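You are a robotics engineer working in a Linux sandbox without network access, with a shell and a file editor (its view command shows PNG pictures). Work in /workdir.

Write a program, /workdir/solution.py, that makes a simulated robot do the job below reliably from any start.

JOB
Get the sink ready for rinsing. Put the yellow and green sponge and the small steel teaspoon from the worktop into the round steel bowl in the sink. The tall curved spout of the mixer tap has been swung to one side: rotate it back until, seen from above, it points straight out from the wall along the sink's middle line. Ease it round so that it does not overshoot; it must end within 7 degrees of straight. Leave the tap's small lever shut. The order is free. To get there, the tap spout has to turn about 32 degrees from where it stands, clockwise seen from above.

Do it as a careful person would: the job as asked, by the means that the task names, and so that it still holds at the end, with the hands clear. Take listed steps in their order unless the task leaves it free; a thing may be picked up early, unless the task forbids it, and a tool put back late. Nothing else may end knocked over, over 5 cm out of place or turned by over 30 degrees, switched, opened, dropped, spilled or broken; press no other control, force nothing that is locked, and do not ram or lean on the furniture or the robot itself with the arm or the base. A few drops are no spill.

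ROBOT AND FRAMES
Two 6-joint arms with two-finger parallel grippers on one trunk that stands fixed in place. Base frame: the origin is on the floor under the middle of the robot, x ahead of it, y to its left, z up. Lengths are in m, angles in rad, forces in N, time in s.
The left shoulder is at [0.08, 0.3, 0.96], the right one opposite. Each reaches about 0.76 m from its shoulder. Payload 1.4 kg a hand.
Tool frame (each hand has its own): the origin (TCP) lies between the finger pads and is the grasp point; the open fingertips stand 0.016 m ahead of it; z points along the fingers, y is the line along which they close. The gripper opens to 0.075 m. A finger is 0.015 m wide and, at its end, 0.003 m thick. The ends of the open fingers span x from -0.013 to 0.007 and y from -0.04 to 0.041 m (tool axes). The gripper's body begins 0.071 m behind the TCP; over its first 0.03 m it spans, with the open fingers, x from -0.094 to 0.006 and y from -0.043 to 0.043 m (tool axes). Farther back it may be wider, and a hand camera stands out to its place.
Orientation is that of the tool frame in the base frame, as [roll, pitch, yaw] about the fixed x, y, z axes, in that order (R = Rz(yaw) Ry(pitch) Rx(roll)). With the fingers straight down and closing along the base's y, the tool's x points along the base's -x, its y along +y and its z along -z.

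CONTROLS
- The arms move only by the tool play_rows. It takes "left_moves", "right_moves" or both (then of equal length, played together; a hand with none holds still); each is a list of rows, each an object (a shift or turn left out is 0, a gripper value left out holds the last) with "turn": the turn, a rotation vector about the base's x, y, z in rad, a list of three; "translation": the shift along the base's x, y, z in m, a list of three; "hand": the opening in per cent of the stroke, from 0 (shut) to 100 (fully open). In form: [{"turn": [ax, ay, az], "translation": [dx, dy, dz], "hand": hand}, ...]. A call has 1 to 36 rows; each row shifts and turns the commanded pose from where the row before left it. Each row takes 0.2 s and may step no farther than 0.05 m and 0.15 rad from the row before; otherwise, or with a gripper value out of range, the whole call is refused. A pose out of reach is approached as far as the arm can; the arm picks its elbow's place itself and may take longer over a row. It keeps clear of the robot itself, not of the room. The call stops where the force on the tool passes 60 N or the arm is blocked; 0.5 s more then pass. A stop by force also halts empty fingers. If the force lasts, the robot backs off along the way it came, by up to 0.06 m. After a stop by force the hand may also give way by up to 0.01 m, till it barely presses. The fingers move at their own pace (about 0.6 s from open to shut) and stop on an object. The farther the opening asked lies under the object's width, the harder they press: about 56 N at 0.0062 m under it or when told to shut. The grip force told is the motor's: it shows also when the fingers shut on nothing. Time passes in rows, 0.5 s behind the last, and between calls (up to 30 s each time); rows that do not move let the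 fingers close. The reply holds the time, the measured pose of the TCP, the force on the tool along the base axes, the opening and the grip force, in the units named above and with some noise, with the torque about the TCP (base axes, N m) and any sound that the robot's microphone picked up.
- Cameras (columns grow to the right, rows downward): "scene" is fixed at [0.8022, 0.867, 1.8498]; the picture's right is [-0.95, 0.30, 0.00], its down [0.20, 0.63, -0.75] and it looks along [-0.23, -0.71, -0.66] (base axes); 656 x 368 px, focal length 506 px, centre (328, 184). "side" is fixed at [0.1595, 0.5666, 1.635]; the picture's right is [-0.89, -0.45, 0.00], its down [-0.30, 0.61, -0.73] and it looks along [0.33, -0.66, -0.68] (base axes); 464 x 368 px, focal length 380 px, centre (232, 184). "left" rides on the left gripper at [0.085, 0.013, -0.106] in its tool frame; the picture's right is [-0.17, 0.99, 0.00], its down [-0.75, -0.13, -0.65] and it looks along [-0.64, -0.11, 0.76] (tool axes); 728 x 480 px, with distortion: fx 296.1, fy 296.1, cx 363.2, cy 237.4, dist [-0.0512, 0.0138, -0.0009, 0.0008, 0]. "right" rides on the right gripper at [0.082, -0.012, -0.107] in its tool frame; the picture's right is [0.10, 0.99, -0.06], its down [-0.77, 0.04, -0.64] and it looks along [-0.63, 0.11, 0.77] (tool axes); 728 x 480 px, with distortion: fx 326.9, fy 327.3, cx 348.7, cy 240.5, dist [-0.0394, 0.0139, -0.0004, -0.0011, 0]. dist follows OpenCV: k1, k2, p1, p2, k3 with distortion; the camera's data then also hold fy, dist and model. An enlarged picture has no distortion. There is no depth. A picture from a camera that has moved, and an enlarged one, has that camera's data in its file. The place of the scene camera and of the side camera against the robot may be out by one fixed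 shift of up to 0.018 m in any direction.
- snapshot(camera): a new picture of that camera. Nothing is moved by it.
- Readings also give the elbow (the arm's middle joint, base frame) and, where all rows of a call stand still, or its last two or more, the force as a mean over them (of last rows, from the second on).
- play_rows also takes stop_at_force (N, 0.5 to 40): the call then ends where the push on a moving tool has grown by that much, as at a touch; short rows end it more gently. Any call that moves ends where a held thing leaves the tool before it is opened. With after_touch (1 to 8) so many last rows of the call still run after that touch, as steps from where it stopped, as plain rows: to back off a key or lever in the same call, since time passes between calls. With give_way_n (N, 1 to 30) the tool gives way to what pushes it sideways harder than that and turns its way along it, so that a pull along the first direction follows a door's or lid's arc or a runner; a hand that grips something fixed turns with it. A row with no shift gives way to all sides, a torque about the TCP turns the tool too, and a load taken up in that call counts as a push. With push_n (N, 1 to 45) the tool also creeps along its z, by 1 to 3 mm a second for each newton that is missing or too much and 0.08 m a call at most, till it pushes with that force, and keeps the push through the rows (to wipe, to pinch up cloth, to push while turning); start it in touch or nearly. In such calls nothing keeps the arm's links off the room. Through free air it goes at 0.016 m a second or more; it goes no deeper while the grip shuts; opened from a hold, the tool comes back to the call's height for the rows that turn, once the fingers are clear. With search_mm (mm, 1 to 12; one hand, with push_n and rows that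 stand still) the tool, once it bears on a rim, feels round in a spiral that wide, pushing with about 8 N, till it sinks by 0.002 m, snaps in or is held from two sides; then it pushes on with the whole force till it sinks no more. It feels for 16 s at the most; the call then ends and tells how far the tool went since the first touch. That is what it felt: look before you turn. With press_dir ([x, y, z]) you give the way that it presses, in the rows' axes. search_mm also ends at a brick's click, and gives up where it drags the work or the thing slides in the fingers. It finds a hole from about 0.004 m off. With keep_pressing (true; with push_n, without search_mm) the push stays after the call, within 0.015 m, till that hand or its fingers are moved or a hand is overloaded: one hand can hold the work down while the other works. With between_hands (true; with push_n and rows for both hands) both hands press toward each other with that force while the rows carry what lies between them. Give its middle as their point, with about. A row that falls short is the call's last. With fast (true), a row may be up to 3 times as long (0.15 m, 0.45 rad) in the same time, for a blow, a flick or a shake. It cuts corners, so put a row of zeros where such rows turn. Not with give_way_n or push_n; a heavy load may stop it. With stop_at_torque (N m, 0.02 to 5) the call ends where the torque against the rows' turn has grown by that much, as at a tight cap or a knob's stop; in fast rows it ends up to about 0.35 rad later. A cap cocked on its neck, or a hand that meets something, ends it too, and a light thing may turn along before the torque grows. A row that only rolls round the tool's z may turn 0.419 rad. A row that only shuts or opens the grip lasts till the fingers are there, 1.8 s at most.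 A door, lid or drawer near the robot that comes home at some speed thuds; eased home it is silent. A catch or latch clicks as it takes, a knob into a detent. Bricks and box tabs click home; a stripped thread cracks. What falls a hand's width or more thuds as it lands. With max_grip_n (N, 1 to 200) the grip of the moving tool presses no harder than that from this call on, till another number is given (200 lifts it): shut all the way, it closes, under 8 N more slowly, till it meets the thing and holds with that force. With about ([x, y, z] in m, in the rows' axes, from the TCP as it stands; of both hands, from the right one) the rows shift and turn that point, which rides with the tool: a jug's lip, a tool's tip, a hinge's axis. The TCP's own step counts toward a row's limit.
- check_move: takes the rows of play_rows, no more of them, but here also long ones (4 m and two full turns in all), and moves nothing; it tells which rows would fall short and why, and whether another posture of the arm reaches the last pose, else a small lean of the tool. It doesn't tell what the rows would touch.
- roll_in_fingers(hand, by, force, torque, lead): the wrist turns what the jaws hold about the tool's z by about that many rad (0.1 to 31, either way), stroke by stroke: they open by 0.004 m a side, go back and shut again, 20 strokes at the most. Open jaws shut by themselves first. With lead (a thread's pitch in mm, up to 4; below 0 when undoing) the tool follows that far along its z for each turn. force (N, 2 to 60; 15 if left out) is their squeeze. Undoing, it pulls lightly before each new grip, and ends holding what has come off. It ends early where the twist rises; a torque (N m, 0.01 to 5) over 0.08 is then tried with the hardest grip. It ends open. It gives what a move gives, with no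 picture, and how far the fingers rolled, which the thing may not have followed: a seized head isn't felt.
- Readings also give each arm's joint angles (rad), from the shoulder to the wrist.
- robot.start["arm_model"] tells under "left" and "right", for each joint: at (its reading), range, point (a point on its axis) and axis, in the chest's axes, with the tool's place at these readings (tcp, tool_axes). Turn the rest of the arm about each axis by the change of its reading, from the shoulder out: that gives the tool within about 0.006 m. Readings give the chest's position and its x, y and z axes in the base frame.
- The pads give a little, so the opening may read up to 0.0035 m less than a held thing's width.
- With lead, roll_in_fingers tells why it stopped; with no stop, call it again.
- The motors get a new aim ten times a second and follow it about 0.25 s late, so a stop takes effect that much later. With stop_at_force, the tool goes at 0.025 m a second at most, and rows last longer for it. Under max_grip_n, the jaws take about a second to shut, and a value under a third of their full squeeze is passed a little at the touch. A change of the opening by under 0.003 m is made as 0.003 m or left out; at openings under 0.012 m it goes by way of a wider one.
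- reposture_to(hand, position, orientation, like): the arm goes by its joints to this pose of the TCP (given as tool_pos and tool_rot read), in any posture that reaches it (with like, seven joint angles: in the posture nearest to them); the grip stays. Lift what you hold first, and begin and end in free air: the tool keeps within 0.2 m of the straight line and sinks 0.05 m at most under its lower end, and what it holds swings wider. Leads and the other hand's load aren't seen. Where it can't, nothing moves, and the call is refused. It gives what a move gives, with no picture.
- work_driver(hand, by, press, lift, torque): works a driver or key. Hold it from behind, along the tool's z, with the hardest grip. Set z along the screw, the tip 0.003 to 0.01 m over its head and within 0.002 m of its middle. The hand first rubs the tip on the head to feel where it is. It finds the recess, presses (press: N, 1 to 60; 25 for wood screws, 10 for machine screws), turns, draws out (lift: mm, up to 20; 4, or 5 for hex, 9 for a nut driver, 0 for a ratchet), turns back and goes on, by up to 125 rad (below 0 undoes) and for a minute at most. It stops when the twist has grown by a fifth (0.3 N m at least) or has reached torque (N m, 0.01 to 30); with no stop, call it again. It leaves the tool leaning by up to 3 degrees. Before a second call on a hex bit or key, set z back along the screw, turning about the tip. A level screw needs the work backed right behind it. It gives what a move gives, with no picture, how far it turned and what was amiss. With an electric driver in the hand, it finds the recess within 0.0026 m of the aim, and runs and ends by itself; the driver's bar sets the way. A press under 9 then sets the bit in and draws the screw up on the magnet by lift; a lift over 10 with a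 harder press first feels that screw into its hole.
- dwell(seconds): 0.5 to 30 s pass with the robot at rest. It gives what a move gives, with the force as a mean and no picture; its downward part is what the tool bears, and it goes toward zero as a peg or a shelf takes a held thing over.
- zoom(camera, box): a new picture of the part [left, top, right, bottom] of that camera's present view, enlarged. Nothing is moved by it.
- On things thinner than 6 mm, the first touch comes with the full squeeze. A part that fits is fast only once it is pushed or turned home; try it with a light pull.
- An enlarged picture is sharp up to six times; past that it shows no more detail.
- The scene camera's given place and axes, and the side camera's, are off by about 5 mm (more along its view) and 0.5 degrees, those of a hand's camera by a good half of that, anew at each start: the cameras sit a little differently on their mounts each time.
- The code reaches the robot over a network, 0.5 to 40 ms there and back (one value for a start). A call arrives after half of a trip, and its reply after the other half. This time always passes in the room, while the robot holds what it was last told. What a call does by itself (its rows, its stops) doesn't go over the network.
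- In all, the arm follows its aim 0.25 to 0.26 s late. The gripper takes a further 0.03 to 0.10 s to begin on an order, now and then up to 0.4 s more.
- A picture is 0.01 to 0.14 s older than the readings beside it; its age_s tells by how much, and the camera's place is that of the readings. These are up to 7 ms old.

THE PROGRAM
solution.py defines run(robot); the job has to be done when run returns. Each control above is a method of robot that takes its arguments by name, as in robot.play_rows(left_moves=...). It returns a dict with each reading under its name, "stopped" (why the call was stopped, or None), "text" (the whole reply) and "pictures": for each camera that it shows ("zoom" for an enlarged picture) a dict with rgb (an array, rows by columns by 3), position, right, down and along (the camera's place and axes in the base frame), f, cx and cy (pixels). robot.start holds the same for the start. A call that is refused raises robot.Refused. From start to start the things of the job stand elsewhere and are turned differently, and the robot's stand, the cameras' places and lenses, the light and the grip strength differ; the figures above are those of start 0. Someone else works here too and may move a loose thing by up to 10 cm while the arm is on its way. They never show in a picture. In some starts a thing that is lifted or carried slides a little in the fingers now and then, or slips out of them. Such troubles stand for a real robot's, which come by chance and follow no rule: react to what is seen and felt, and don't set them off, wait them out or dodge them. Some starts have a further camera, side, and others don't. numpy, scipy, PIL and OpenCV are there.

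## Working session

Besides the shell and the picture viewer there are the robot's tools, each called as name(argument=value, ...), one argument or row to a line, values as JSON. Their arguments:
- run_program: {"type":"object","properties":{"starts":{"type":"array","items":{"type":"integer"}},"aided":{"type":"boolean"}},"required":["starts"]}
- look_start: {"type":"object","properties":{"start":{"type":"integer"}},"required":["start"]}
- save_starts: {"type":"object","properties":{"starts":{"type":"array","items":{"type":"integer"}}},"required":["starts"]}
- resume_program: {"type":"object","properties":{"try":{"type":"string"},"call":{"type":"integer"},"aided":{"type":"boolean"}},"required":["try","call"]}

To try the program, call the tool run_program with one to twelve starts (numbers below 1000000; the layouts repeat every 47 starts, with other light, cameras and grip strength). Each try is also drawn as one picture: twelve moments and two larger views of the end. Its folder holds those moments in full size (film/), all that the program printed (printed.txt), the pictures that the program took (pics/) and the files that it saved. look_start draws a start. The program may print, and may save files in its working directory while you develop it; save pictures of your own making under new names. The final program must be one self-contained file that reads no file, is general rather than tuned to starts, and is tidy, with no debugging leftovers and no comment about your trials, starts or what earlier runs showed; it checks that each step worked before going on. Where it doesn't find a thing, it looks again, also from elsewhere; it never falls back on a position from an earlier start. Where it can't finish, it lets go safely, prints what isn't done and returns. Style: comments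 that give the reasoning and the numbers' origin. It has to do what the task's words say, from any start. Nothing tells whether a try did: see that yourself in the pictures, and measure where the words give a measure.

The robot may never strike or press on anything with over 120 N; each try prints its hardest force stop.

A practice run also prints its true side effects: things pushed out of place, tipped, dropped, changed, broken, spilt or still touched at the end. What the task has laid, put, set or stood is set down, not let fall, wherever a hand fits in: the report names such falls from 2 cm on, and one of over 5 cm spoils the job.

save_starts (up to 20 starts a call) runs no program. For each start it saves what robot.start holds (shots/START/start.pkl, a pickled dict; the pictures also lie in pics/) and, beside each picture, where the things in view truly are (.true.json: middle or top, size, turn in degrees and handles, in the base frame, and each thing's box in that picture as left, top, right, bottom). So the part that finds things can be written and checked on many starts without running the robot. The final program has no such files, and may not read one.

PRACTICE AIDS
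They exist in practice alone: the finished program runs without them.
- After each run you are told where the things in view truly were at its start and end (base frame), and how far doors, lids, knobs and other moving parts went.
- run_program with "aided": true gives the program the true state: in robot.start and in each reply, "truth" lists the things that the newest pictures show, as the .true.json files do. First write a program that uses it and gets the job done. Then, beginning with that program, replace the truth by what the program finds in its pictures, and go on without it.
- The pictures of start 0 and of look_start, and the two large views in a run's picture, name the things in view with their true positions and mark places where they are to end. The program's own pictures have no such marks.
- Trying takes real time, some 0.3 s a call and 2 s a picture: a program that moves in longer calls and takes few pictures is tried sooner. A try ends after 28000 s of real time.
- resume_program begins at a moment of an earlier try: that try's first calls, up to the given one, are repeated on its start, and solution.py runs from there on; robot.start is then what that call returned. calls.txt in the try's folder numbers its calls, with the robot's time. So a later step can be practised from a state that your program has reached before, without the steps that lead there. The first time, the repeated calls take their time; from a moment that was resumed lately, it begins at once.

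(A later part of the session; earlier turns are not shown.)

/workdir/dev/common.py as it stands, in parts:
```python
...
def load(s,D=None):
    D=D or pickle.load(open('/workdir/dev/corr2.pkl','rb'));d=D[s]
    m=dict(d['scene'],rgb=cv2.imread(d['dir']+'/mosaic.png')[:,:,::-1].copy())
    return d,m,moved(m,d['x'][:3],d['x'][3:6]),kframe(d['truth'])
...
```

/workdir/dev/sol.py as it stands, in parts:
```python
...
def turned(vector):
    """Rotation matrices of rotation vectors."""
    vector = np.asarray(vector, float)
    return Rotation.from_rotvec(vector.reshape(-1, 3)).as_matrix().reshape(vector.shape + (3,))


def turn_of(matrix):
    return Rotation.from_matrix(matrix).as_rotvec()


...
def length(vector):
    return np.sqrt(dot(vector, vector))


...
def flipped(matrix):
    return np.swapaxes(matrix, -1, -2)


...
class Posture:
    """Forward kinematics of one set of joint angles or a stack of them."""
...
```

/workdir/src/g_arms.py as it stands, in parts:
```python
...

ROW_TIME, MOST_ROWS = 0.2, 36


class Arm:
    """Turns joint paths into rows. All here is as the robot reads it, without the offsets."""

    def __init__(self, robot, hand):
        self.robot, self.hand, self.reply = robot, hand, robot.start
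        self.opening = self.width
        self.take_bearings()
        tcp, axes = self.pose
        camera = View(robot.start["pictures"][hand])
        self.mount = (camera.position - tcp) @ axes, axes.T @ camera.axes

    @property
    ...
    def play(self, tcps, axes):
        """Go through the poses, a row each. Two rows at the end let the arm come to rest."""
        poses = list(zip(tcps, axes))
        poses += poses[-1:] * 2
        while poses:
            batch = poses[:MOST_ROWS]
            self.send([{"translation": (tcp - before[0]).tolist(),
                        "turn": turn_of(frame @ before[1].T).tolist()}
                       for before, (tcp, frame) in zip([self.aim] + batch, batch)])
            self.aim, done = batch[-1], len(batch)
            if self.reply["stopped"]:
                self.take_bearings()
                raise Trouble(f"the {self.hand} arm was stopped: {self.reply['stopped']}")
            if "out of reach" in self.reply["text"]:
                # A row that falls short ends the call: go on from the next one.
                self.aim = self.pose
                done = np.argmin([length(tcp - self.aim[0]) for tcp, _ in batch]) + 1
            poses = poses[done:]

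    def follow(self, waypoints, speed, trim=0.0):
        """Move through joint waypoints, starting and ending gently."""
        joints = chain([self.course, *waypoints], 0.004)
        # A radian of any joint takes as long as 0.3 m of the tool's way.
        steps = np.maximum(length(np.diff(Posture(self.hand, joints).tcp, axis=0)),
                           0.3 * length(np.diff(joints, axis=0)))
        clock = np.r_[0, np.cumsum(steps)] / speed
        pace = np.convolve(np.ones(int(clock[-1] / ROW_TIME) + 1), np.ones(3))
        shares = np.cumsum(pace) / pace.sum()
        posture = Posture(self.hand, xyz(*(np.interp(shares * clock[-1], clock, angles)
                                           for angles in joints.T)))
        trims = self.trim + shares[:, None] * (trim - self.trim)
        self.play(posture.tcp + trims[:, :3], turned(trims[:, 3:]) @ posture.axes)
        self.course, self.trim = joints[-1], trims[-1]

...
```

```bash
cd /workdir && cat src/b_sink.py src/c_worktop.py; tail -12 runs/013_start25/calls.txt | cut -c1-300
```

```text
# ------------------------------------------------------- sink, bowl and tap spout

# The sink's frame: origin on the worktop under the tap's axis, x toward the wall, y to
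# the left. The sizes were measured in rectified pictures, for a 0.9 m high worktop. The
# whole kitchen may be some percent larger or smaller, so the frame has a scale as well.
# All finding is done in this frame, where the worktop is the plane z = 0.
WORKTOP_HEIGHT, WALL, FRONT_EDGE, SIDE_WALL = 0.9, 0.0705, -0.5415, -0.92
BASIN = (-0.2313, 0.1822, 0.2268, 0.045)      # middle in x, half sizes, corner radius
SINK_RIM = (-0.201, 0.25, 0.266, 0.018)
RIM_HEIGHT, BASIN_FLOOR = 0.002, -0.1675
# The bowl's wall as (radius, height over the basin's floor), from its middle to its lip.
BOWL_WALL = np.array([[0.0, 0.003], [0.055, 0.003], [0.087, 0.034], [0.107, 0.073],
                      [0.119, 0.1235], [0.1277, 0.124]])
# The spout: a riser, a half circle, and a short piece that points down.
SPOUT_REACH, SPOUT_BEND, SPOUT_MOUTH, SPOUT_RADIUS = 0.187, 0.2524, 0.2, 0.011


class Sink:
    """The place of the sink's frame in the base frame."""

    def __init__(self, x, y, height, yaw, scale):
        self.numbers = np.array([x, y, height, yaw, scale])
        self.origin, self.axes, self.scale = self.numbers[:3], about("z", yaw), scale

    def to_base(self, points):
        return self.origin + self.scale * np.asarray(points, float) @ self.axes.T

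    def from_base(self, points):
        return (points - self.origin) @ self.axes / self.scale


def sink_under(given, fitted):
    """The Sink that takes a camera's fitted pose to the one given in the base frame."""
    yaw = turn_of(given.axes @ fitted.axes.T)[2]
    scale = given.position[2] / (WORKTOP_HEIGHT + fitted.position[2])
    return Sink(*given.position - scale * about("z", yaw) @ fitted.position, yaw, scale)


def outside_of(shape, points):
    """Signed distance from a rounded rectangle, seen from above."""
    middle, half_x, half_y, radius = shape
    return corner_distance(np.abs(points[..., 0] - middle) - half_x + radius,
                           np.abs(points[..., 1]) - half_y + radius) - radius


def sink_edges():
    """Points and normals, 3 cm apart, on the straight edges of worktop, basin and rim."""
    lines = [[(x, -0.6, 0), (x, 0.3, 0)] for x in (WALL, FRONT_EDGE)]
    for (middle, half_x, half_y, radius), z in ((BASIN, 0), (SINK_RIM, RIM_HEIGHT)):
        for side in (-1, 1):
            lines.append([(middle + side * half_x, end * (half_y - radius), z) for end in (-1, 1)])
            lines.append([(middle + end * (half_x - radius), side * half_y, z) for end in (-1, 1)])
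    points = [chain(line, 0.03) for line in lines]
    normals = [np.tile(np.cross(UP, unit(row[-1] - row[0])), (len(row), 1)) for row in points]
    return np.vstack(points), np.vstack(normals)


def search_sink(view):
    """The view, roughly posed in the sink's frame: the sink's edges are slid over a top
    view of the room at every turn and size."""
    cell, reach = 0.006, 165
    ground = xyz(np.arange(-0.7, 2.2, cell)[None], np.arange(-1.8, 2.1, cell)[:, None],
                 WORKTOP_HEIGHT)
    slope = gradient(blurred(view.sample(ground, blurred(brightness(view.rgb), 0.8)), 0.7))
    slope *= ndimage.binary_erosion(view.shows(ground), iterations=4)[..., None]
    # An edge counts by its direction: a faint one (2 % a cell) nearly as much as a glaring one.
    slope /= np.sqrt((slope ** 2).sum(-1, keepdims=True) + 0.02 ** 2)
    points, normals = sink_edges()
    rows, columns = np.array(ground.shape[:2]) - 2 * reach
    most, sink = -np.inf, None
    for yaw in np.radians(np.arange(-60, 61, 1.5)):
        axes = about("z", yaw).astype(np.float32)
        across_x = blurred((slope @ axes[:2, 0]) ** 4 - (slope @ axes[:2, 1]) ** 4, 0.7)
        for scale in np.arange(0.86, 1.2, 0.025):
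            votes = np.zeros((rows, columns), np.float32)
            cells = np.rint(scale * points @ axes.T / cell).astype(int) + reach
            for (column, row, _), normal in zip(cells, normals):
                count = np.add if abs(normal[0]) > 0.5 else np.subtract
                count(votes, across_x[row:row + rows, column:column + columns], out=votes)
            _, top, _, (column, row) = cv2.minMaxLoc(votes)
            if top > most:
                most, sink = top, Sink(*ground[row + reach, column + reach], yaw, scale)
    return view.posed(sink.from_base(view.position), sink.axes.T @ view.axes)


def edge_profiles(view, image, points, normals, tangents, offsets):
    """The step in brightness across each edge piece at each offset; 0 where it is unseen."""
    strips = ((points[:, None] + normals[:, None] * offsets[:, None])[:, :, None]
              + tangents[:, None, None] * np.linspace(-0.014, 0.014, 29)[:, None])
    values = view.sample(strips.reshape(len(points), -1, 3), image).reshape(strips.shape[:3])
    seen = ndimage.minimum_filter1d(values.min(2), 13, axis=1) > brightness(np.full(3, 0.5))
    # The mean along the edge cancels the worktop's speckle.
    return seen * np.abs(ndimage.gaussian_filter1d(values.mean(2), 1.5, axis=1, order=1))


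def fit_camera(view):
    """A roughly posed, sharp view, posed exactly; and the share of edges that then agree."""
    image = brightness(view.rgb)
    points, normals = sink_edges()
    tangents = np.cross(normals, UP)

    # Wall, rim and basin run side by side, 2 to 4 cm apart: first sort out which is which.
    step = 0.0005
    offsets = np.arange(-0.12, 0.12, step)
    steps = edge_profiles(view, image, points, normals, tangents, offsets)
    votes = ndimage.gaussian_filter1d(ndimage.maximum_filter1d(steps / (steps + 0.02), 7), 2)
    shifts = combinations(*[np.arange(-0.04, 0.04, 0.002)] * 2, [0])
    most, rough = -np.inf, None
    for yaw, scale in combinations(np.arange(-0.03, 0.03, 0.004), np.arange(0.93, 1.07, 0.005)):
        moved = ((scale * points @ about("z", yaw).T - points) * normals).sum(-1)
        cells = np.rint((moved + shifts @ normals.T - offsets[0]) / step).astype(int)
        scores = votes[np.arange(len(points)), cells].sum(-1)
        if scores.max() > most:
            most, rough = scores.max(), Sink(*shifts[scores.argmax()], yaw, scale)
    level = view = view.posed(rough.from_base(view.position), rough.axes.T @ view.axes)

    # The tap's riser joins in, since it pins the frame where the spout is measured.
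    side = unit(np.cross(UP, view.position))
    for sign in (-1, 1):
        riser = xyz(0, 0, np.arange(0.11, SPOUT_BEND - 0.01, 0.015)) + sign * SPOUT_RADIUS * side
        points, normals, tangents = (np.vstack([old, new + 0 * riser]) for old, new in
                                     ((points, riser), (normals, side), (tangents, UP)))

    def posed(change):
        turn = turned(change[3:])
        return level.posed(turn @ level.position + change[:3], turn @ level.axes)

    change = np.zeros(6)
    for reach in (0.007, 0.005, 0.003, 0.003):
        offsets = np.arange(-reach, reach, 0.0003)
        steps = edge_profiles(view, image, points, normals, tangents, offsets)
        seen = steps.min(1) > 0
        found = view.pixels(points + normals * offsets[steps.argmax(1), None])
        _, along = traced(view, points, tangents)
        across = along[:, ::-1] * [1, -1] / view.pixels_per_metre(points)[:, None]

        def misses(guess):
            # A tilt of 0.5 degrees, the camera's stated error, weighs as a miss of 0.4 mm.
            gaps = ((posed(guess).pixels(points) - found) * across).sum(-1)
            return np.r_[gaps[seen], 0.045 * guess[3:5]]

        fit = least_squares(misses, change, loss="cauchy", f_scale=reach / 4, gtol=None)
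        change, view = fit.x, posed(fit.x)
    return view, np.sum(np.abs(fit.fun) < 0.001) / max(seen.sum(), 60)


def edge_field(view, near, smoothing):
    """Edge directions, blurred over some metres at a point. 4 % contrast counts half."""
    sigma = max(smoothing * view.pixels_per_metre(near), 0.7)
    slope = gradient(blurred(brightness(view.rgb), sigma))
    return slope / np.sqrt((slope ** 2).sum(-1, keepdims=True) + (0.016 / sigma) ** 2)


def edge_along(field, pixels, along):
    """+1 where an edge of the picture runs along the given way, -1 where it crosses it."""
    slope = lookup(field, pixels)
    return (slope ** 2).sum(-1) - 2 * (slope * along).sum(-1) ** 2


def find_bowl(view, doubt=0.0):
    """The middle of the bowl's foot, from the ring of its lip; None if there is none.

    The camera's height may be off by doubt, which a near view of the ring can tell.
    """
    spokes = ring(120)
    around = np.cross(UP, spokes)
    (inner, _), (outer, lip) = BOWL_WALL[-2:]

    def scorer(smoothing):
        field = edge_field(view, xyz(BASIN[0], 0, 0), smoothing)

        def score(places):
            middles = places[:, None] + lip * UP
            return sum(edge_along(field, *traced(view, middles + radius * spokes, around)).mean(1)
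                       for radius in (inner, outer)) / 2
        return score

    rough, fine = scorer(0.002), scorer(0.001)
    floor = combinations(np.arange(-0.33, -0.13, 0.003), np.arange(-0.14, 0.14, 0.003), [BASIN_FLOOR])
    levels = [floor + z * UP for z in np.arange(-doubt, doubt + 0.001, 0.004)]
    place, support = max((best_on_grids(fine, level[rough(level).argmax()], [0.0015, 0.0015, doubt / 8], 2)
                          for level in levels), key=lambda found: found[1])
    return place if support > 0.2 else None


def spout_line(angles):
    """Middle points and tangents of the spout for swing angles, anticlockwise from straight."""
    radius, bow = SPOUT_REACH / 2, np.linspace(0, np.pi, 50)
    points = np.vstack([
        xyz(0, 0, np.arange(0.1, SPOUT_BEND, 0.006)),
        xyz(radius * (np.cos(bow) - 1), 0, SPOUT_BEND + radius * np.sin(bow)),
        xyz(-SPOUT_REACH, 0, np.linspace(SPOUT_BEND, SPOUT_MOUTH, 10)[1:])])
    swung = flipped(about("z", angles))
    return points @ swung, unit(np.gradient(points, axis=0)) @ swung


def spout_support(view, angles, doubt):
    """How much of the spout's outline a view shows at each angle, as a share of the whole.

    The outline may shift by doubt (m) in the picture, which takes up the camera's error.
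    """
    near = xyz(-SPOUT_REACH / 2, 0, SPOUT_BEND)
    field, zoom = edge_field(view, near, 0.001), view.pixels_per_metre(near)
    line, tangents = spout_line(angles)
    across = SPOUT_RADIUS * unit(np.cross(tangents, line - view.position))
    # Seen end on, the tube covers itself; a piece of the picture may count only once.
    middles = view.pixels(line) / (zoom * SPOUT_RADIUS)
    shares = 0.04 / np.exp(-length(middles[:, None] - middles[:, :, None]) ** 2).sum(-1)
    # Chrome mirrors the room in streaks along the tube, so edges inside the outline speak
    # for it too, and edges just outside against it.
    parts = [(line + side * lane * across, tangents, weight * shares) for side in (-1, 1)
             for lane, weight in ((0.3, 0.08), (0.7, 0.12), (1, 0.3), (1.4, -0.15))]
    # The mouth's edge is the only mark across the tube.
    facing = unit((view.position - line[:, -1:]) * [1, 1, 0])
    spokes = np.concatenate([facing @ about("z", turn) for turn in np.linspace(-1, 1, 7)], 1)
    parts.append((line[:, -1:] + SPOUT_RADIUS * spokes, np.cross(UP, spokes),
                  np.full(spokes.shape[:2], 0.01)))
    points, tangents, weights = (np.concatenate(part, 1) for part in zip(*parts))
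    pixels, along = traced(view, points, tangents)
    shifts = combinations(*[np.linspace(-doubt, doubt, 2 * round(doubt / 0.0015) + 1)] * 2)
    # An edge that the picture does not show counts a little against an angle.
    return np.max([(weights * (edge_along(field, pixels + zoom * shift, along) - 0.1)).sum(-1)
                   for shift in shifts], 0)


def find_spout(views):
    """The spout's angle from pairs of a view and its doubt; None if it is not seen."""
    angles = np.radians(np.arange(-62, 62, 0.5))
    supports = np.array([spout_support(view, angles, doubt) for view, doubt in views])
    best = supports.sum(0).argmax()
    return angles[best] if supports[:, best].max() > 0.12 else None
# ------------------------------------------------- the worktop, sponge and teaspoon

# Top views cover the worktop with 0.6 mm cells, about a quarter of a speck's size.
CELL, CORNER, TOP_SHAPE = 0.0006, np.array([FRONT_EDGE, SIDE_WALL]), (1020, 2300)
SPONGE_SIZE, SPOON_SIZE = np.array([0.0895, 0.06, 0.031]), np.array([0.137, 0.028, 0.014])
# The teaspoon as it lies, x toward its bowl: the handle as (x, height, half width), and
# the bowl's rim as (x of its middle, height, half length, half width).
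SPOON_HANDLE = np.array([[-0.068, 0.0025, 0.003], [-0.056, 0.002, 0.0047], [-0.02, 0.0075, 0.0037],
                         [0.01, 0.013, 0.0025], [0.023, 0.0125, 0.0022]])
SPOON_BOWL = (0.046, 0.0115, 0.0225, 0.014)


def top_cells(points):
    """Column and row of points in a top view."""
    return ((points[..., :2] - CORNER) / CELL)[..., ::-1]


def top_points(rows, columns):
    return xyz(CORNER[0] + CELL * rows, CORNER[1] + CELL * columns, 0)


SPECKLED = outside_of(SINK_RIM, top_points(*np.indices(TOP_SHAPE, sparse=True))) > 0


def opened(mask, size):
    disc = cv2.getStructuringElement(cv2.MORPH_ELLIPSE, (size, size))
    return cv2.morphologyEx(mask.astype(np.uint8), cv2.MORPH_OPEN, disc) > 0


def tint(rgb):
    """Logarithms of red and of blue over green: the same in light and in shade."""
    levels = np.log(blurred(rgb, 1.5) + 4)
    return levels[..., ::2] - levels[..., 1:2]


class Top:
    """A view laid flat on the worktop, with the cells where it shows bare speckle."""

    def __init__(self, view):
        self.view = view
        rgb = view.from_above(CORNER, TOP_SHAPE, CELL)
        self.seen = cv2.erode(rgb.max(-1), np.ones((9, 9))) > 0
        self.level = brightness(rgb)
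        self.speckle = blurred(self.level, 1) - blurred(self.level, 8)
        self.slope = gradient(blurred(self.level, 1.2))
        # Speckle changes in every direction, an edge in one only: take the weakest.
        xx, xy, yy = (blurred(self.slope[..., i] * self.slope[..., j], 5)
                      for i, j in ((0, 0), (0, 1), (1, 1)))
        grain = np.sqrt(np.maximum((xx + yy) / 2 - np.hypot((xx - yy) / 2, xy), 0))
        rough = opened(self.seen & SPECKLED & (grain > 0.006), 31)
        if not rough.any():
            rough = np.ones(TOP_SHAPE, bool)
        self.grain = max(float(np.median(grain[rough])), 0.006)
        self.tint = tint(rgb)
        self.cast = np.median(self.tint[rough], 0)
        self.tint -= self.cast
        # Print on labels is grainy too, but coloured, harsher, or under 2 cm across. So is the
        # camera's noise on black things, which are darker than the worktop in any shade.
        shade = blurred(self.level, 3) - np.median(self.level[rough])
        self.bare = opened(self.seen & SPECKLED & (length(blurred(self.tint, 3)) < 0.2)
                           & (shade > -0.75) & (shade < 0.45)
                           & (grain > 0.42 * self.grain) & (grain < 2.8 * self.grain), 31)

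    def pixels(self, points):
        return top_cells(self.view.cast(points, 0.0))

    def shows_bare(self, points):
        """Whether the sight lines through a 2-D array of points end on bare worktop."""
        return lookup(self.bare.view(np.uint8), self.pixels(points)) > 0


class Lying:
    """A thing on the worktop: the middle of its footprint, and axes with x along it.

    Its certainty is about 0.9 in a clear sight of it; look-alikes stay under SURE.
    """
    SURE = 0.7

    def __init__(self, name, place, yaw, size, certainty):
        self.name, self.size, self.certainty = name, np.array(size), certainty
        self.position, self.axes = xyz(*place, 0), about("z", yaw)

    def moved(self, position, axes):
        thing = copy.copy(self)
        thing.position, thing.axes = position, axes
        return thing

    def lies_as(self, other):
        """Whether a grip that was planned for the other suits this one too."""
        return (length(self.position - other.position) < 0.015 and self.size[2] == other.size[2]
                and self.axes[:, 0] @ other.axes[:, 0] > np.cos(0.15))


def sponge_colours(tints):
    """Masks of the scourer's green and the foam's yellow; orange has far more red."""
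    red, blue = tints[..., 0], tints[..., 1]
    return ((red < -0.12) & (blue < -0.03),
            (blue < -0.3) & (red >= -0.12) & (red < -0.36 * blue) & (red < 0.3))


def find_sponge(top, expected=None):
    """The sponge on whichever face it lies, or None.

    A block's outline, laid once at the height of its foot and once at that of its top,
    overlaps itself in just its footprint, from wherever it is seen.
    """
    cell, best, least = 0.001, None, 0.4
    corner = CORNER - [0.05, 0]
    shape = (np.array(TOP_SHAPE) * CELL / cell).astype(int)

    def colours(height):
        return sponge_colours(tint(top.view.from_above(corner, shape, cell, height)) - top.cast)

    def outline(green, yellow):
        # The colours bleed about a cell beyond the sponge.
        return ndimage.binary_erosion(~opened(~(green | yellow), 5))

    green, yellow = colours(0.0)
    foot = outline(green, yellow)
    for size, rarity in ((SPONGE_SIZE, 0), (SPONGE_SIZE[[0, 2, 1]], 0.15)):
        upper_green, upper_yellow = colours(size[2])
        footprints = (foot & outline(upper_green, upper_yellow)).astype(np.uint8)
        for contour in cv2.findContours(footprints, cv2.RETR_EXTERNAL, cv2.CHAIN_APPROX_NONE)[0]:
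            area = cv2.contourArea(contour) * cell ** 2 / (0.95 * size[0] * size[1])
            if not 0.5 < area < 1.5:
                continue
            corners = corner + cell * cv2.boxPoints(cv2.minAreaRect(contour))[:, ::-1]
            sides = np.array(sorted(np.diff(corners[:3], axis=0), key=length, reverse=True))
            inside = cv2.fillPoly(np.zeros(shape, np.uint8), [contour], 1) > 0
            # The soap bottle has the same green, but no yellow.
            plain = (yellow | upper_yellow)[inside].mean() < 0.03
            misfit = (np.abs(length(sides) / size[:2] - 1).sum() + abs(area - 1)
                      + rarity + 0.2 * plain)
            if misfit < least and outside_of(BASIN, corners.mean(0)) > 0:
                # Its two ends are alike: keep the one that counted as the front before.
                ahead = -sides[0] if expected and sides[0] @ expected.axes[:2, 0] < 0 else sides[0]
                best = Lying("sponge", corners.mean(0), np.arctan2(*ahead[::-1]), size, 1 - misfit)
                least = misfit
    return best


def unevenness(along, across):
    """From 0 to 1, by a picture's slopes along and across a line. Streaks that run with the
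    line, as reflections in a handle do, count little."""
    return np.minimum(np.abs(along) / np.sqrt(1 + (0.35 * across) ** 2), 1)


def smooth_bars(top, allowed):
    """Places and headings of the bars, as large as a spoon's handle, that are the smoothest
    along their length compared with the speckle on both sides of them."""
    def halved(image):
        return cv2.resize(image, None, fx=0.5, fy=0.5, interpolation=cv2.INTER_AREA)

    x, y = 2 * CELL * np.mgrid[-25:26, -25:26]
    slope_y, slope_x = cv2.split(top.slope / top.grain)
    best = headings = np.zeros(np.array(TOP_SHAPE) // 2, np.float32)
    for heading in np.radians(np.arange(0, 180, 4), dtype=np.float32):
        cos, sin = np.cos(heading), np.sin(heading)
        change = unevenness(slope_x * cos + slope_y * sin, slope_y * cos - slope_x * sin)
        bar = (np.abs(x * cos + y * sin) < 0.028) * np.exp(-((y * cos - x * sin) / 0.0018) ** 2)
        inside, beside = (cv2.filter2D(halved(image), -1, bar / bar.sum())
                          for image in (change, change * top.bare))
        flank = np.rint(0.012 / (2 * CELL) * np.array([-sin, cos])).astype(int)
        contrast = np.minimum(np.roll(beside, flank, (0, 1)), np.roll(beside, -flank, (0, 1))) - inside
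        headings, best = np.where(contrast > best, heading, headings), np.maximum(best, contrast)
    best = best * allowed[::2, ::2]
    for _ in range(12):
        _, contrast, _, (column, row) = cv2.minMaxLoc(best)
        if contrast > 0.15:
            yield top_points(2 * row + 0.5, 2 * column + 0.5), float(headings[row, column])
        cv2.circle(best, (column, row), 25, 0, -1)


def spoon_likeness(top, poses):
    """How much a view looks like the spoon at each pose (x, y, yaw); about 0.9 for the spoon."""
    places, axes = xyz(*poses.T[:2], 0), about("z", poses[:, 2])

    def slopes(points, tangents):
        """The picture's slope along and across the tangents, in units of the speckle's."""
        pixels, along = traced(top, placed(places, axes, points), tangents @ flipped(axes))
        slope = lookup(top.slope, pixels) / top.grain
        return dot(slope, along), dot(slope, along[..., ::-1] * [1, -1])

    def roughness(points, tangents):
        return unevenness(*slopes(points, tangents)).mean(-1)

    def edge(points, tangents):
        along, across = slopes(points, tangents)
        return ((across ** 2 - along ** 2) / (across ** 2 + along ** 2 + 1)).mean(-1)

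    def levels(points):
        return lookup(top.level, top.pixels(placed(places, axes, points)))

    def lanes(y):
        return np.vstack([xyz(x, y, z), xyz(x, -y, z)])

    x = np.arange(-0.063, 0.019, 0.0015)
    z, half = (np.interp(x, SPOON_HANDLE[:, 0], SPOON_HANDLE[:, i]) for i in (1, 2))
    lengthwise = np.tile(unit(np.gradient(xyz(x, 0, z), axis=0)), (2, 1))
    middle, radii = xyz(SPOON_BOWL[0], 0, SPOON_BOWL[1]), xyz(*SPOON_BOWL[2:], 0)
    spokes = ring(60)
    hollow = levels(np.vstack([middle + share * radii * spokes[::2] for share in (0.3, 0.55, 0.8)]))
    surround = spokes * [0.088, 0.032, 0]
    worktop = np.median(levels(surround), -1)
    beyond_end = combinations(np.arange(-0.086, -0.07, 0.0015), [-0.002, 0, 0.002], [0])
    shape = (roughness(lanes(half + 0.006), lengthwise) - roughness(lanes(0.4 * half), lengthwise)
             + 0.4 * edge(lanes(half), lengthwise)
             + 0.6 * edge(middle + radii * spokes, unit(radii * np.cross(UP, spokes)))
             - 0.4 * np.maximum(0.7 - roughness(beyond_end, lengthwise[:1]), 0))
    # The kettle's cord and the soap's nozzle have a like shape. But the spoon lies amid bare
    # worktop, is about as bright as that, and its hollow mirrors both lamps and shade.
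    doubts = (0.6 * (1 - top.shows_bare(placed(places, axes, surround)).mean(-1))
              + 1.2 * np.maximum(np.median(levels(lanes(0.4 * half)), -1) - worktop - 0.25, 0)
              + 0.4 * np.maximum(np.abs(np.median(hollow, -1) - worktop) - 0.3, 0)
              + 1.5 * np.maximum(0.2 - hollow.std(-1), 0))
    return shape - doubts


def find_spoon(top, expected=None):
    """The teaspoon, right of the sink or before it, or None."""
    def score(poses):
        # Where another picture has just shown it, a poorer likeness is enough.
        known = expected and length(poses[:, :2] - expected.position[:2]) < 0.012
        return spoon_likeness(top, poses) + (0 if known is None else 0.15 * known)

    # The far corner, out of the arms' reach, holds only the kettle's cord.
    sideways = top_points(0, np.arange(TOP_SHAPE[1]))[:, 1]
    allowed = (top.seen & SPECKLED & (length(blurred(top.tint, 4)) < 0.3)
               & (sideways > SIDE_WALL + 0.17) & (sideways < 0.2))
    starts = [[*expected.position[:2], turn_of(expected.axes)[2]]] if expected else []
    for bar, heading in smooth_bars(top, allowed):
        # The handle slopes, so an oblique view turns it by up to 0.3 rad. Either end may be the bowl.
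        turns = heading + np.arange(-0.3, 0.31, 0.04)
        ahead, aside, yaw = combinations(np.arange(-0.009, 0.052, 0.003), [-0.002, 0, 0.002],
                                         np.r_[turns, turns + np.pi]).T
        places = placed(top.view.cast(bar, 0.007), about("z", yaw), xyz(ahead, aside, 0)[:, None])
        poses = np.column_stack([places[:, 0, :2], yaw])
        starts.append(poses[score(poses).argmax()])
    best, most = None, 0.55
    for start in starts:
        pose, likeness = best_on_grids(score, start, [0.002, 0.002, 0.03], 3)
        if likeness > most:
            best, most = Lying("teaspoon", pose[:2], pose[2], SPOON_SIZE, likeness), likeness
    return best


FINDERS = {"sponge": find_sponge, "teaspoon": find_spoon}



class BowlPicture:
    """What a view shows through the bowl's mouth, in cells of 1 mm."""
    CELLS = xyz(*0.001 * np.mgrid[-120:121, -120:121], BOWL_WALL[-1, 1])
    INSIDE = length(CELLS[..., :2]) < BOWL_WALL[-2, 0] - 0.008

    def __init__(self, top, bowl):
        rgb = top.view.sample(bowl + self.CELLS, blurred(top.view.rgb, 1))
        self.level = brightness(rgb) - blurred(brightness(rgb), 15)
        green, yellow = sponge_colours(tint(rgb) - top.cast)
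        # The steel mirrors the sponge's colours, so the scourer's green marks its place best.
        self.colours = [opened(mask & self.INSIDE, 7) for mask in (green, yellow)]
        # The sponge's corners rest on the curved wall, so its top is some 4 cm over the basin's floor.
        self.sight_lines = top.view.cast(bowl + self.CELLS, BASIN_FLOOR + 0.04) - bowl

    def sponge(self, empty):
        """Where the sponge lies from the bowl's middle: 6 cm² of a colour that the empty bowl
        did not show, a ninth of its face. None if it is not there."""
        for now, before in zip(self.colours, empty.colours):
            if np.sum(now & ~before) > 600:
                return self.sight_lines[now & ~before].mean(0)
        return None

    def shows_more_than(self, before):
        """Whether 1 cm² differs by a fifth from all that was within 3 mm of it before."""
        darkest, brightest = (extreme(before.level, np.ones((7, 7))) for extreme in (cv2.erode, cv2.dilate))
        return np.sum(self.INSIDE & ((self.level < darkest - 0.2) | (self.level > brightest + 0.2))) > 100
30 48.2 s play_rows
31 48.2 s snapshot
32 57.9 s play_rows
33 57.9 s snapshot
34 64.4 s play_rows
35 67.5 s play_rows
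36 67.5 s snapshot
37 74.5 s play_rows
38 74.5 s snapshot
39 87.2 s play_rows
40 88.8 s play_rows
41 88.8 s snapshot
```

```bash
cd /workdir && cat dev/tr.sh; grep -vE "speckle|  cal |steer" runs/013_start17/trace.txt | cut -c1-190 | sed -n 1,140p
```

```text
# usage: tr.sh run pattern
grep -E "$2" /workdir/runs/$1/trace.txt | sed -E 's/array//g; s/ +/ /g; s/\[ /[/g' | cut -c1-${3:-120}
  14 fit 0.76
  14 bowl [-267.8  -47.7 -167.5]
  14 spout 32.5 32.5/0.55 true 32.0
  14 find sponge (array([-402.6, -348.5]), 162) err [1.5 1.1] [0.76]
  14 find teaspoon (array([-254.7, -303.9]), -21) err [-0.1 -0.1] [0.64, 0.21, 0.12]
  14    detour right 3.2 vs 2.7
  55    detour right 2.6 vs 2.4
 107 find sponge (array([-402.6, -348.5]), 162) err [1.5 1.1] []
 107 find sponge (array([-402.9, -348.9]), 162) err [1.2 0.8] []
 107 find teaspoon (array([-254.7, -303.9]), -21) err [-0.1 -0.1] [0.64, 0.21, 0.12]
 107 find teaspoon (array([-250.7, -305.4]), -19) err [ 3.9 -1.6] [0.76, 0.76, 0.52]
 107 choose sponge left direct 1.8 along 21 pitch 38 lean -6
 124    fingers left 75 200 miss [ 0.  -0.3  1.4] 0.4 F [ 1.5 -1.9  2.1] w 74.9 0.0
 134 find sponge (array([-402.3, -348.5]), 162) err [1.8 1.2] []
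 140 find sponge (array([-402.8, -348.7]), 162) err [1.3 1. ] []
 142    fingers left 75 200 miss [-0.2 -1.6  3.9] 0.6 F [ 1.1 -0.5  2.6] w 74.9 0.1
 152    fingers left 0 8 miss [ 0.4 -0.5 -1.8] 0.2 F [ 1.3 -3.9  2.1] w 46.3 5.6
 156    follow left 0.04 miss [  1.4   1.6 -13. ] 1.5 F [ 1.1 -1.2 -2.2] w 46.3
 156 release 1.1 fall 12 [-10.5  21.8] [ 11.8 -16.6  37.5]
 156    detour left 1.9 vs 1.8
 167    follow left 0.1 miss [-0.2 -0.9  1.2] 0.6 F [-1.8 -0.3  0.2] w 46.3
 167 bowl [-269.2  -41.  -173.5] 0.016
 171    follow left 0.1 miss [-0.1 -0.7 -4.4] 0.7 F [5.4 0.2 1.5] w 46.3
 184    fingers left 75 200 miss [-2.5 -0.2 -4.2] 0.6 F [-6.7  1.4  1.8] w 74.9 0.0
 187    follow left 0.1 miss [-2.4 -2.6 -9.7] 1.1 F [ 5.1 -0.8  0.2] w 74.9
 193 bowl [-267.8  -47.7 -167.5]
 193 bed [-6.6 24.6 40. ] [5656, 2873]
 193 find sponge None  [0.75, 0.55, 0.55]
 197 find sponge None  []
 197 find sponge None  []
 197 find teaspoon (array([-253.7, -305. ]), -22) err [ 0.8 -1.1] [0.6, 0.6, 0.23]
 197 find teaspoon (array([-254. , -303.8]), -16) err [0.6 0. ] [0.83, 0.82, 0.81]
 197 choose teaspoon left direct 1.1 along -12 pitch 44 lean -16
 213    fingers left 50 200 miss [0.  0.5 0.2] 0.6 F [ 0.6 -2.3  2. ] w 49.9 0.1
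 222 find teaspoon None  [0.33, 0.32, 0.31]
 222 TROUBLE the left hand does not see the teaspoon where it was
 233 bowl [-267.8  -48.5 -167.5]
 233 bed [-6.7 25.3 40. ] [5658, 2919]
 233 more False
 233 find teaspoon (array([-328.8, -326.2]), -24) err [-0.9  0.7] [1.03, 1.01, 0.75]
 241 find sponge None  []
 241 find sponge None  []
 241 find teaspoon (array([-328.8, -326.2]), -24) err [-0.9  0.7] [1.03, 1.01, 0.58]
 241 find teaspoon (array([-327.8, -327. ]), -21) err [ 0.  -0.1] [1.08, 1.08, 1.08]
 241 choose teaspoon left direct 0.0 along -13 pitch 42 lean -6
 256    fingers left 50 200 miss [3.5 1.1 1.4] 0.7 F [ 1.4 -2.1  2.2] w 49.9 0.0
 265 find teaspoon (array([-327.2, -325.8]), -26) err [0.6 1.1] [0.87, 0.86, 0.84]
 274 find teaspoon (array([-327.8, -326. ]), -23) err [0.  0.9] [0.76, 0.75, 0.74]
 281    fingers left 26 200 miss [-1.2  0.8 -0.4] 0.4 F [-5.5  5.1 -2. ] w 26.0 0.0
 290    fingers left 0 30 miss [ 1.6 -2.3  4.6] 0.4 F [-2.1  1.7  0.8] w 6.0 31.8
 293 !! ["left joints allow a turn about the tool's z of: [2.443, -1.745]", 'stopped in row 10 (left hand): the held thing left the tool; the commanded pose is now the measured one']
 293 TROUBLE the left arm was stopped: stopped in row 10 (left hand): the held thing left the tool; the commanded pose is now the measured one
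 298 bowl [-267.8  -48.5 -167.5]
 298 bed [-6.6 25.3 40. ] [5655, 2932]
 298 more False
 298 find teaspoon (array([-342.3, -313.5]), -23) err [ 4.2 -2.7] [0.99, 0.99, 0.75]
 306 find sponge None  []
 306 find sponge None  []
 306 find teaspoon (array([-342.3, -313.5]), -23) err [ 4.2 -2.7] [0.99, 0.99, 0.25]
 306 find teaspoon (array([-345.8, -311. ]), -19) err [ 0.7 -0.2] [1.12, 1.1, 1.09]
 306 choose teaspoon left direct 0.0 along -9 pitch 41 lean -2
 322    fingers left 50 200 miss [ 0.7 -0.7  4. ] 0.7 F [0.6 0.4 1.6] w 49.4 0.1
 330 find teaspoon (array([-345. , -310.2]), -21) err [1.5 0.7] [0.86, 0.86, 0.85]
 340 find teaspoon (array([-345.5, -309.6]), -20) err [1.  1.3] [0.82, 0.81, 0.81]
 347    fingers left 26 200 miss [-1.2 -0.3  0.5] 0.1 F [-4.4  3.8 -0.6] w 25.5 0.2
 357    fingers left 0 30 miss [ 3.  -0.5  4.6] 0.8 F [-4.7  4.3  0.8] w 6.0 30.7
 360    follow left 0.04 miss [ 2.5 -2.1 -8.2] 0.8 F [ 5.3 -5.3  0.4] w 6.0
 360 release 0.0 fall -0 [-4.7 25.8] [ 25.3 -19.8  47.4]
 367    follow left 0.1 miss [-0.2 -0.5 -0.1] 0.3 F [-3.6 -0.5 -1.4] w 6.0
 367 bowl [-269.2  -38.7 -173.5] 0.016
 370    follow left 0.1 miss [-1.8 -0.1 -7.9] 1.2 F [ 4.  -0.7  0.7] w 6.0
 384    fingers left 26 200 miss [2.7 0.2 3.2] 0.6 F [-4.9 -0.1  0.9] w 25.7 0.1
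 387    follow left 0.1 miss [ -3.2  -0.4 -11.8] 1.2 F [ 0.6 -0.3 -1.8] w 25.7
 392 bowl [-267.8  -48.5 -167.5]
 392 bed [-14.5  18.3  40. ] [4498, 2251]
 392 more True
 392 find teaspoon None  [0.74, 0.63, 0.63]
 392 spout 32.0 -10.5/0.12 32.0/0.28 32.5/0.52 true 32.0
 392 sweep left 0.0 [-11.    5.6  93.6] [232.8   5. ]
 392 sweep right 76.0 [-20.4  35.1 110.4] [222. -10.]
 406    fingers left 62 200 miss [ 2.8 -1.6  3.3] 0.8 F [ 0.8 -0.4  1.3] w 61.9 0.0
 426    fingers left 0 8 miss [0.2 1.  2.9] 0.3 F [-9.   4.  -0.7] w 22.6 11.1
 459    fingers left 62 200 miss [ 0.2 -0.9  0.5] 0.2 F [-5.   0.3 -0.6] w 62.4 0.1
 463    follow left 0.04 miss [ 4.7  0.4 -6.5] 0.8 F [ 5.6 -0.3  0.1] w 62.4
 468 spout 2.0 2.5/0.20 2.0/0.59 3.0/0.58 true 1.7
 468 real 947s
```

```bash
cd /workdir && python - <<'E'
import re
p='src/g_arms.py'; s=open(p).read()
s=s.replace('''ROW_TIME, MOST_ROWS = 0.2, 36

''','''ROW_TIME, MOST_ROWS = 0.2, 36


def spaced(start, poses):
    """The poses, with more between those that lie over a row's 0.05 m or 0.15 rad apart."""
    result = []
    for (tcp, axes), (next_tcp, next_axes) in zip([start] + poses, poses):
        shift, turn = next_tcp - tcp, turn_of(next_axes @ axes.T)
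        count = int(max(length(shift) / 0.048, length(turn) / 0.145)) + 1
        result += [(tcp + share * shift, turned(share * turn) @ axes)
                   for share in np.arange(1, count + 1) / count]
    return result

''')
s=s.replace('''        while poses:
            batch = poses[:MOST_ROWS]
''','''        while poses:
            poses = spaced(self.aim, poses)
            batch = poses[:MOST_ROWS]
''')
s=s.replace('''        # A radian of any joint takes as long as 0.3 m of the tool's way.
        steps = np.maximum(length(np.diff(Posture(self.hand, joints).tcp, axis=0)),
                           0.3 * length(np.diff(joints, axis=0)))
''','''        # A radian of a joint or of the tool takes as long as 0.3 m of the tool's way.
        way = Posture(self.hand, joints)
        turns = np.maximum(length(np.diff(joints, axis=0)),
                           length(turn_of(way.axes[1:] @ flipped(way.axes[:-1]))))
        steps = np.maximum(length(np.diff(way.tcp, axis=0)), 0.3 * turns)
''')
open(p,'w').write(s)
E
grep -vE "speckle|  cal |steer" runs/013_start22/trace.txt | cut -c1-150 | grep -E "choose|TROUBLE|!!|spout|fingers|release|real|sweep"; grep -A22 "sweep right" runs/013_start8/trace.txt | cut -c1-130;  tail -4 runs/013_start8/trace.txt
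```

```text
  13 spout 32.5 32.5/0.63 true 32.0
 102 choose sponge left direct 2.0 along 22 pitch 23 lean 7
 120    fingers left 75 200 miss [-1.1 -0.2  1.9] 0.3 F [ 1.3 -2.1  1.9] w 75.0 0.0
 136    fingers left 75 200 miss [ 0.1 -0.2 -0. ] 0.2 F [-0.3  1.   2.2] w 75.0 0.1
 146    fingers left 0 8 miss [ 0.6 -0.2 -2. ] 0.7 F [-3.6  1.9  0.7] w 49.0 5.8
 150 release 1.2 fall 11 [-18.   14.8] [18.9  0.9 52.1]
 178    fingers left 75 200 miss [0.2 0.  1.5] 0.0 F [-8.3 -1.8  0.3] w 74.7 0.0
 193 choose teaspoon right drag 0.3 along -47 pitch 44 lean -18
 226    fingers right 50 200 miss [ 0.4  0.2 -2.1] 0.3 F [ 0.1 -2.6 -3.5] w 49.9 0.1
 248    fingers right 0 200 miss [ 0.  -1.   0.6] 0.3 F [-5.3 -2.4  0.1] w 0.0 36.9
 294 choose teaspoon left direct 2.4 along 5 pitch 44 lean -29
 310    fingers left 50 200 miss [-1.2  0.2  1.5] 0.4 F [-0.5  0.6  1.5] w 49.9 0.0
 335    fingers left 26 200 miss [ 0.7 -0.5 -0.3] 0.2 F [-3.4  2.4  0.3] w 25.8 0.0
 346    fingers left 0 30 miss [ 1.  -0.7  2.4] 0.3 F [-7.7  4.  -0.6] w 3.9 31.7
 351 release 0.0 fall 0 [-18.   18.7] [ 31.3 -18.5  54.2]
 382    fingers left 26 200 miss [0.7 0.4 0.7] 0.2 F [-2.2 -0.1  0.8] w 26.5 0.1
 391 spout 32.5 7.5/0.01 32.5/0.65 32.5/0.62 true 32.0
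 391 sweep left 0.0 [ 2.4 -8.3 96.2] [224.7   4.1]
 391 sweep right 206.1 [ 37.4  43.4 109.9] [222. -10.]
 406    fingers left 62 200 miss [1.  0.6 3.4] 0.4 F [ 0.6 -0.2  1.4] w 62.3 0.0
 425    fingers left 0 8 miss [ 1.5 -0.4  0.6] 0.4 F [ 0.6 -1.5  0.9] w 22.8 11.2
 466    fingers left 62 200 miss [0.5 3.1 0.3] 0.5 F [-7.8 -3.3 -2.9] w 62.6 0.1
 477 spout -0.5 -34.5/0.08 0.0/0.76 -1.0/0.33 true -1.0
 477 real 924s
 406 sweep right 223.6 [-18.5  23.5 110.1] [222. -10.]
 420    fingers left 62 200 miss [ 2.1 -0.3  3.6] 1.0 F [-0.1  0.6  1.3] w 62.2 0.1
 428    steer left [0. 0. 0.] miss [-2.9 -0.6  2.8] 0.7 F [-5.2 -2.4 -2.8] w 62.2
 430    steer left [ 2.9  0.6 -2.8] miss [ 0.8 -0.3  0.7] 0.4 F [-5.6 -1.7 -1.9] w 62.2
 432    steer left [ 2.   0.9 -3.6] miss [-0.5 -0.7  0.2] 0.2 F [-6.5 -3.4 -2.3] w 62.2
 434    steer left [ 2.5  1.6 -3.8] miss [ 0.3 -0.6 -0.5] 0.2 F [-6.1 -2.4 -2.1] w 62.2
 438    fingers left 0 8 miss [1.1 0.6 0.4] 0.4 F [-1.8 -0.3  0.2] w 22.8 6.3
 441    steer left [ 2.5  1.6 -3.8] miss [ 7.1 -2.3  0. ] 0.3 F [6.2 1.  3.3] w 22.8
 445    steer left [-4.6  3.9 -3.8] miss [ 3.8 -0.1  0. ] 1.3 F [5.  1.1 1.9] w 22.8
 448    steer left [-8.4  4.  -3.9] miss [-0.4  0.1 -0.3] 0.2 F [3.6 0.7 1.6] w 22.8
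 450    steer left [-8.   3.9 -3.6] miss [-1.3  1.3 -0.1] 0.6 F [6.7 0.9 2.4] w 22.8
 453    steer left [-6.7  2.6 -3.5] miss [-0.5  0.2 -0.4] 0.3 F [5.2 0.  1.8] w 22.8
 456    steer left [-6.2  2.4 -3.1] miss [ 0.6  0.3 -0.4] 0.3 F [5.5 1.3 2. ] w 22.9
 459    steer left [-6.7  2.2 -2.7] miss [ 1.8 -1.5 -0.4] 0.3 F [4.6 1.4 1.2] w 22.9
 461    steer left [-8.6  3.7 -2.3] miss [-0.8  1.3 -0.3] 0.3 F [6.8 3.  2.8] w 22.9
 464    steer left [-7.8  2.4 -1.9] miss [ 0.4 -1.  -0.2] 0.4 F [5.  0.9 2.5] w 22.9
 467    steer left [-8.2  3.4 -1.8] miss [-0.5  1.1 -0.1] 0.3 F [5.5 3.1 1.8] w 22.9
 468    steer left [ 2.5  1.6 -3.8] miss [ 1.   0.5 -0.2] 0.4 F [-5.1 -2.9 -0.4] w 22.9
 470    fingers left 62 200 miss [ 1.6  0.8 -1. ] 0.4 F [-3.3 -2.8 -2.6] w 61.9 0.1
 474    follow left 0.04 miss [ 1.1  3.1 -4.2] 0.9 F [3.  3.2 1.4] w 61.9
 479 spout 0.0 1.5/0.46 22.0/-0.09 -0.5/0.42 true -0.6
 479 real 1077s
 470    fingers left 62 200 miss [ 1.6  0.8 -1. ] 0.4 F [-3.3 -2.8 -2.6] w 61.9 0.1
 474    follow left 0.04 miss [ 1.1  3.1 -4.2] 0.9 F [3.  3.2 1.4] w 61.9
 479 spout 0.0 1.5/0.46 22.0/-0.09 -0.5/0.42 true -0.6
 479 real 1077s
```

```bash
cd /workdir && ls shots | sort -n | tr '\n' ' '; python - <<'E'
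import json,glob
for s in (0,47,1,48,94):
    f=glob.glob(f'shots/{s}/**/*scene*.true.json',recursive=True)
    if f:
        d=json.load(open(f[0]))
        d=d if isinstance(d,list) else d.get('things',d)
        print(s,[(t['name'],t['centre'],t.get('turn_deg',t.get('turn'))) for t in d if t['name'] in('teaspoon','sponge','dish sponge') or 'sponge' in t['name']])
E
```

```text
0 1 2 3 4 5 6 7 8 9 10 11 12 13 14 15 16 17 18 19 20 21 22 23 24 25 26 27 28 29 0 [('sponge', [0.422, -0.247, 0.903], None), ('teaspoon', [0.457, -0.398, 0.894], None)]
1 [('sponge', [0.398, -0.211, 0.897], None), ('teaspoon', [0.568, -0.042, 0.888], None)]
```

save_starts(
  starts=[47,48,94,470000],
)

```text
shots/47: start.pkl, pics/000_scene.true.json, pics/000_right.true.json, pics/000_left.true.json, pics/000_side.true.json
shots/48: start.pkl, pics/000_scene.true.json, pics/000_right.true.json, pics/000_left.true.json, pics/000_side.true.json
shots/94: start.pkl, pics/000_scene.true.json, pics/000_right.true.json, pics/000_left.true.json, pics/000_side.true.json
shots/470000: start.pkl, pics/000_scene.true.json, pics/000_right.true.json, pics/000_left.true.json, pics/000_side.true.json
```

```bash
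cd /workdir && python - <<'E'
import json,glob
for s in (0,47,94,470000,1,48):
    f=glob.glob(f'shots/{s}/**/*scene*.true.json',recursive=True)
    if f:
        d=json.load(open(f[0]))
        d=d if isinstance(d,list) else d.get('things',d)
        print(s,[{k:v for k,v in t.items() if k not in('box',)} for t in d if t['name'] in('teaspoon',)])
E
```

```text
0 [{'name': 'teaspoon', 'centre': [0.457, -0.398, 0.894], 'size': [0.136, 0.028, 0.014], 'yaw': -9.0, 'tilt': 0, 'foot_top_z': [0.887, 0.901], 'handles': [[0.438, -0.395, 0.893]]}]
47 [{'name': 'teaspoon', 'centre': [0.457, -0.398, 0.894], 'size': [0.136, 0.028, 0.014], 'yaw': -9.0, 'tilt': 0, 'foot_top_z': [0.887, 0.901], 'handles': [[0.438, -0.395, 0.893]]}]
94 [{'name': 'teaspoon', 'centre': [0.457, -0.398, 0.894], 'size': [0.136, 0.028, 0.014], 'yaw': -9.0, 'tilt': 0, 'foot_top_z': [0.887, 0.901], 'handles': [[0.438, -0.395, 0.893]]}]
470000 [{'name': 'teaspoon', 'centre': [0.457, -0.398, 0.894], 'size': [0.136, 0.028, 0.014], 'yaw': -9.0, 'tilt': 0, 'foot_top_z': [0.887, 0.901], 'handles': [[0.438, -0.395, 0.893]]}]
1 [{'name': 'teaspoon', 'centre': [0.568, -0.042, 0.888], 'size': [0.136, 0.028, 0.014], 'yaw': 173.0, 'tilt': 0, 'foot_top_z': [0.881, 0.895], 'handles': [[0.587, -0.045, 0.887]]}]
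48 [{'name': 'teaspoon', 'centre': [0.568, -0.042, 0.888], 'size': [0.136, 0.028, 0.014], 'yaw': 173.0, 'tilt': 0, 'foot_top_z': [0.881, 0.895], 'handles': [[0.587, -0.045, 0.887]]}]
```

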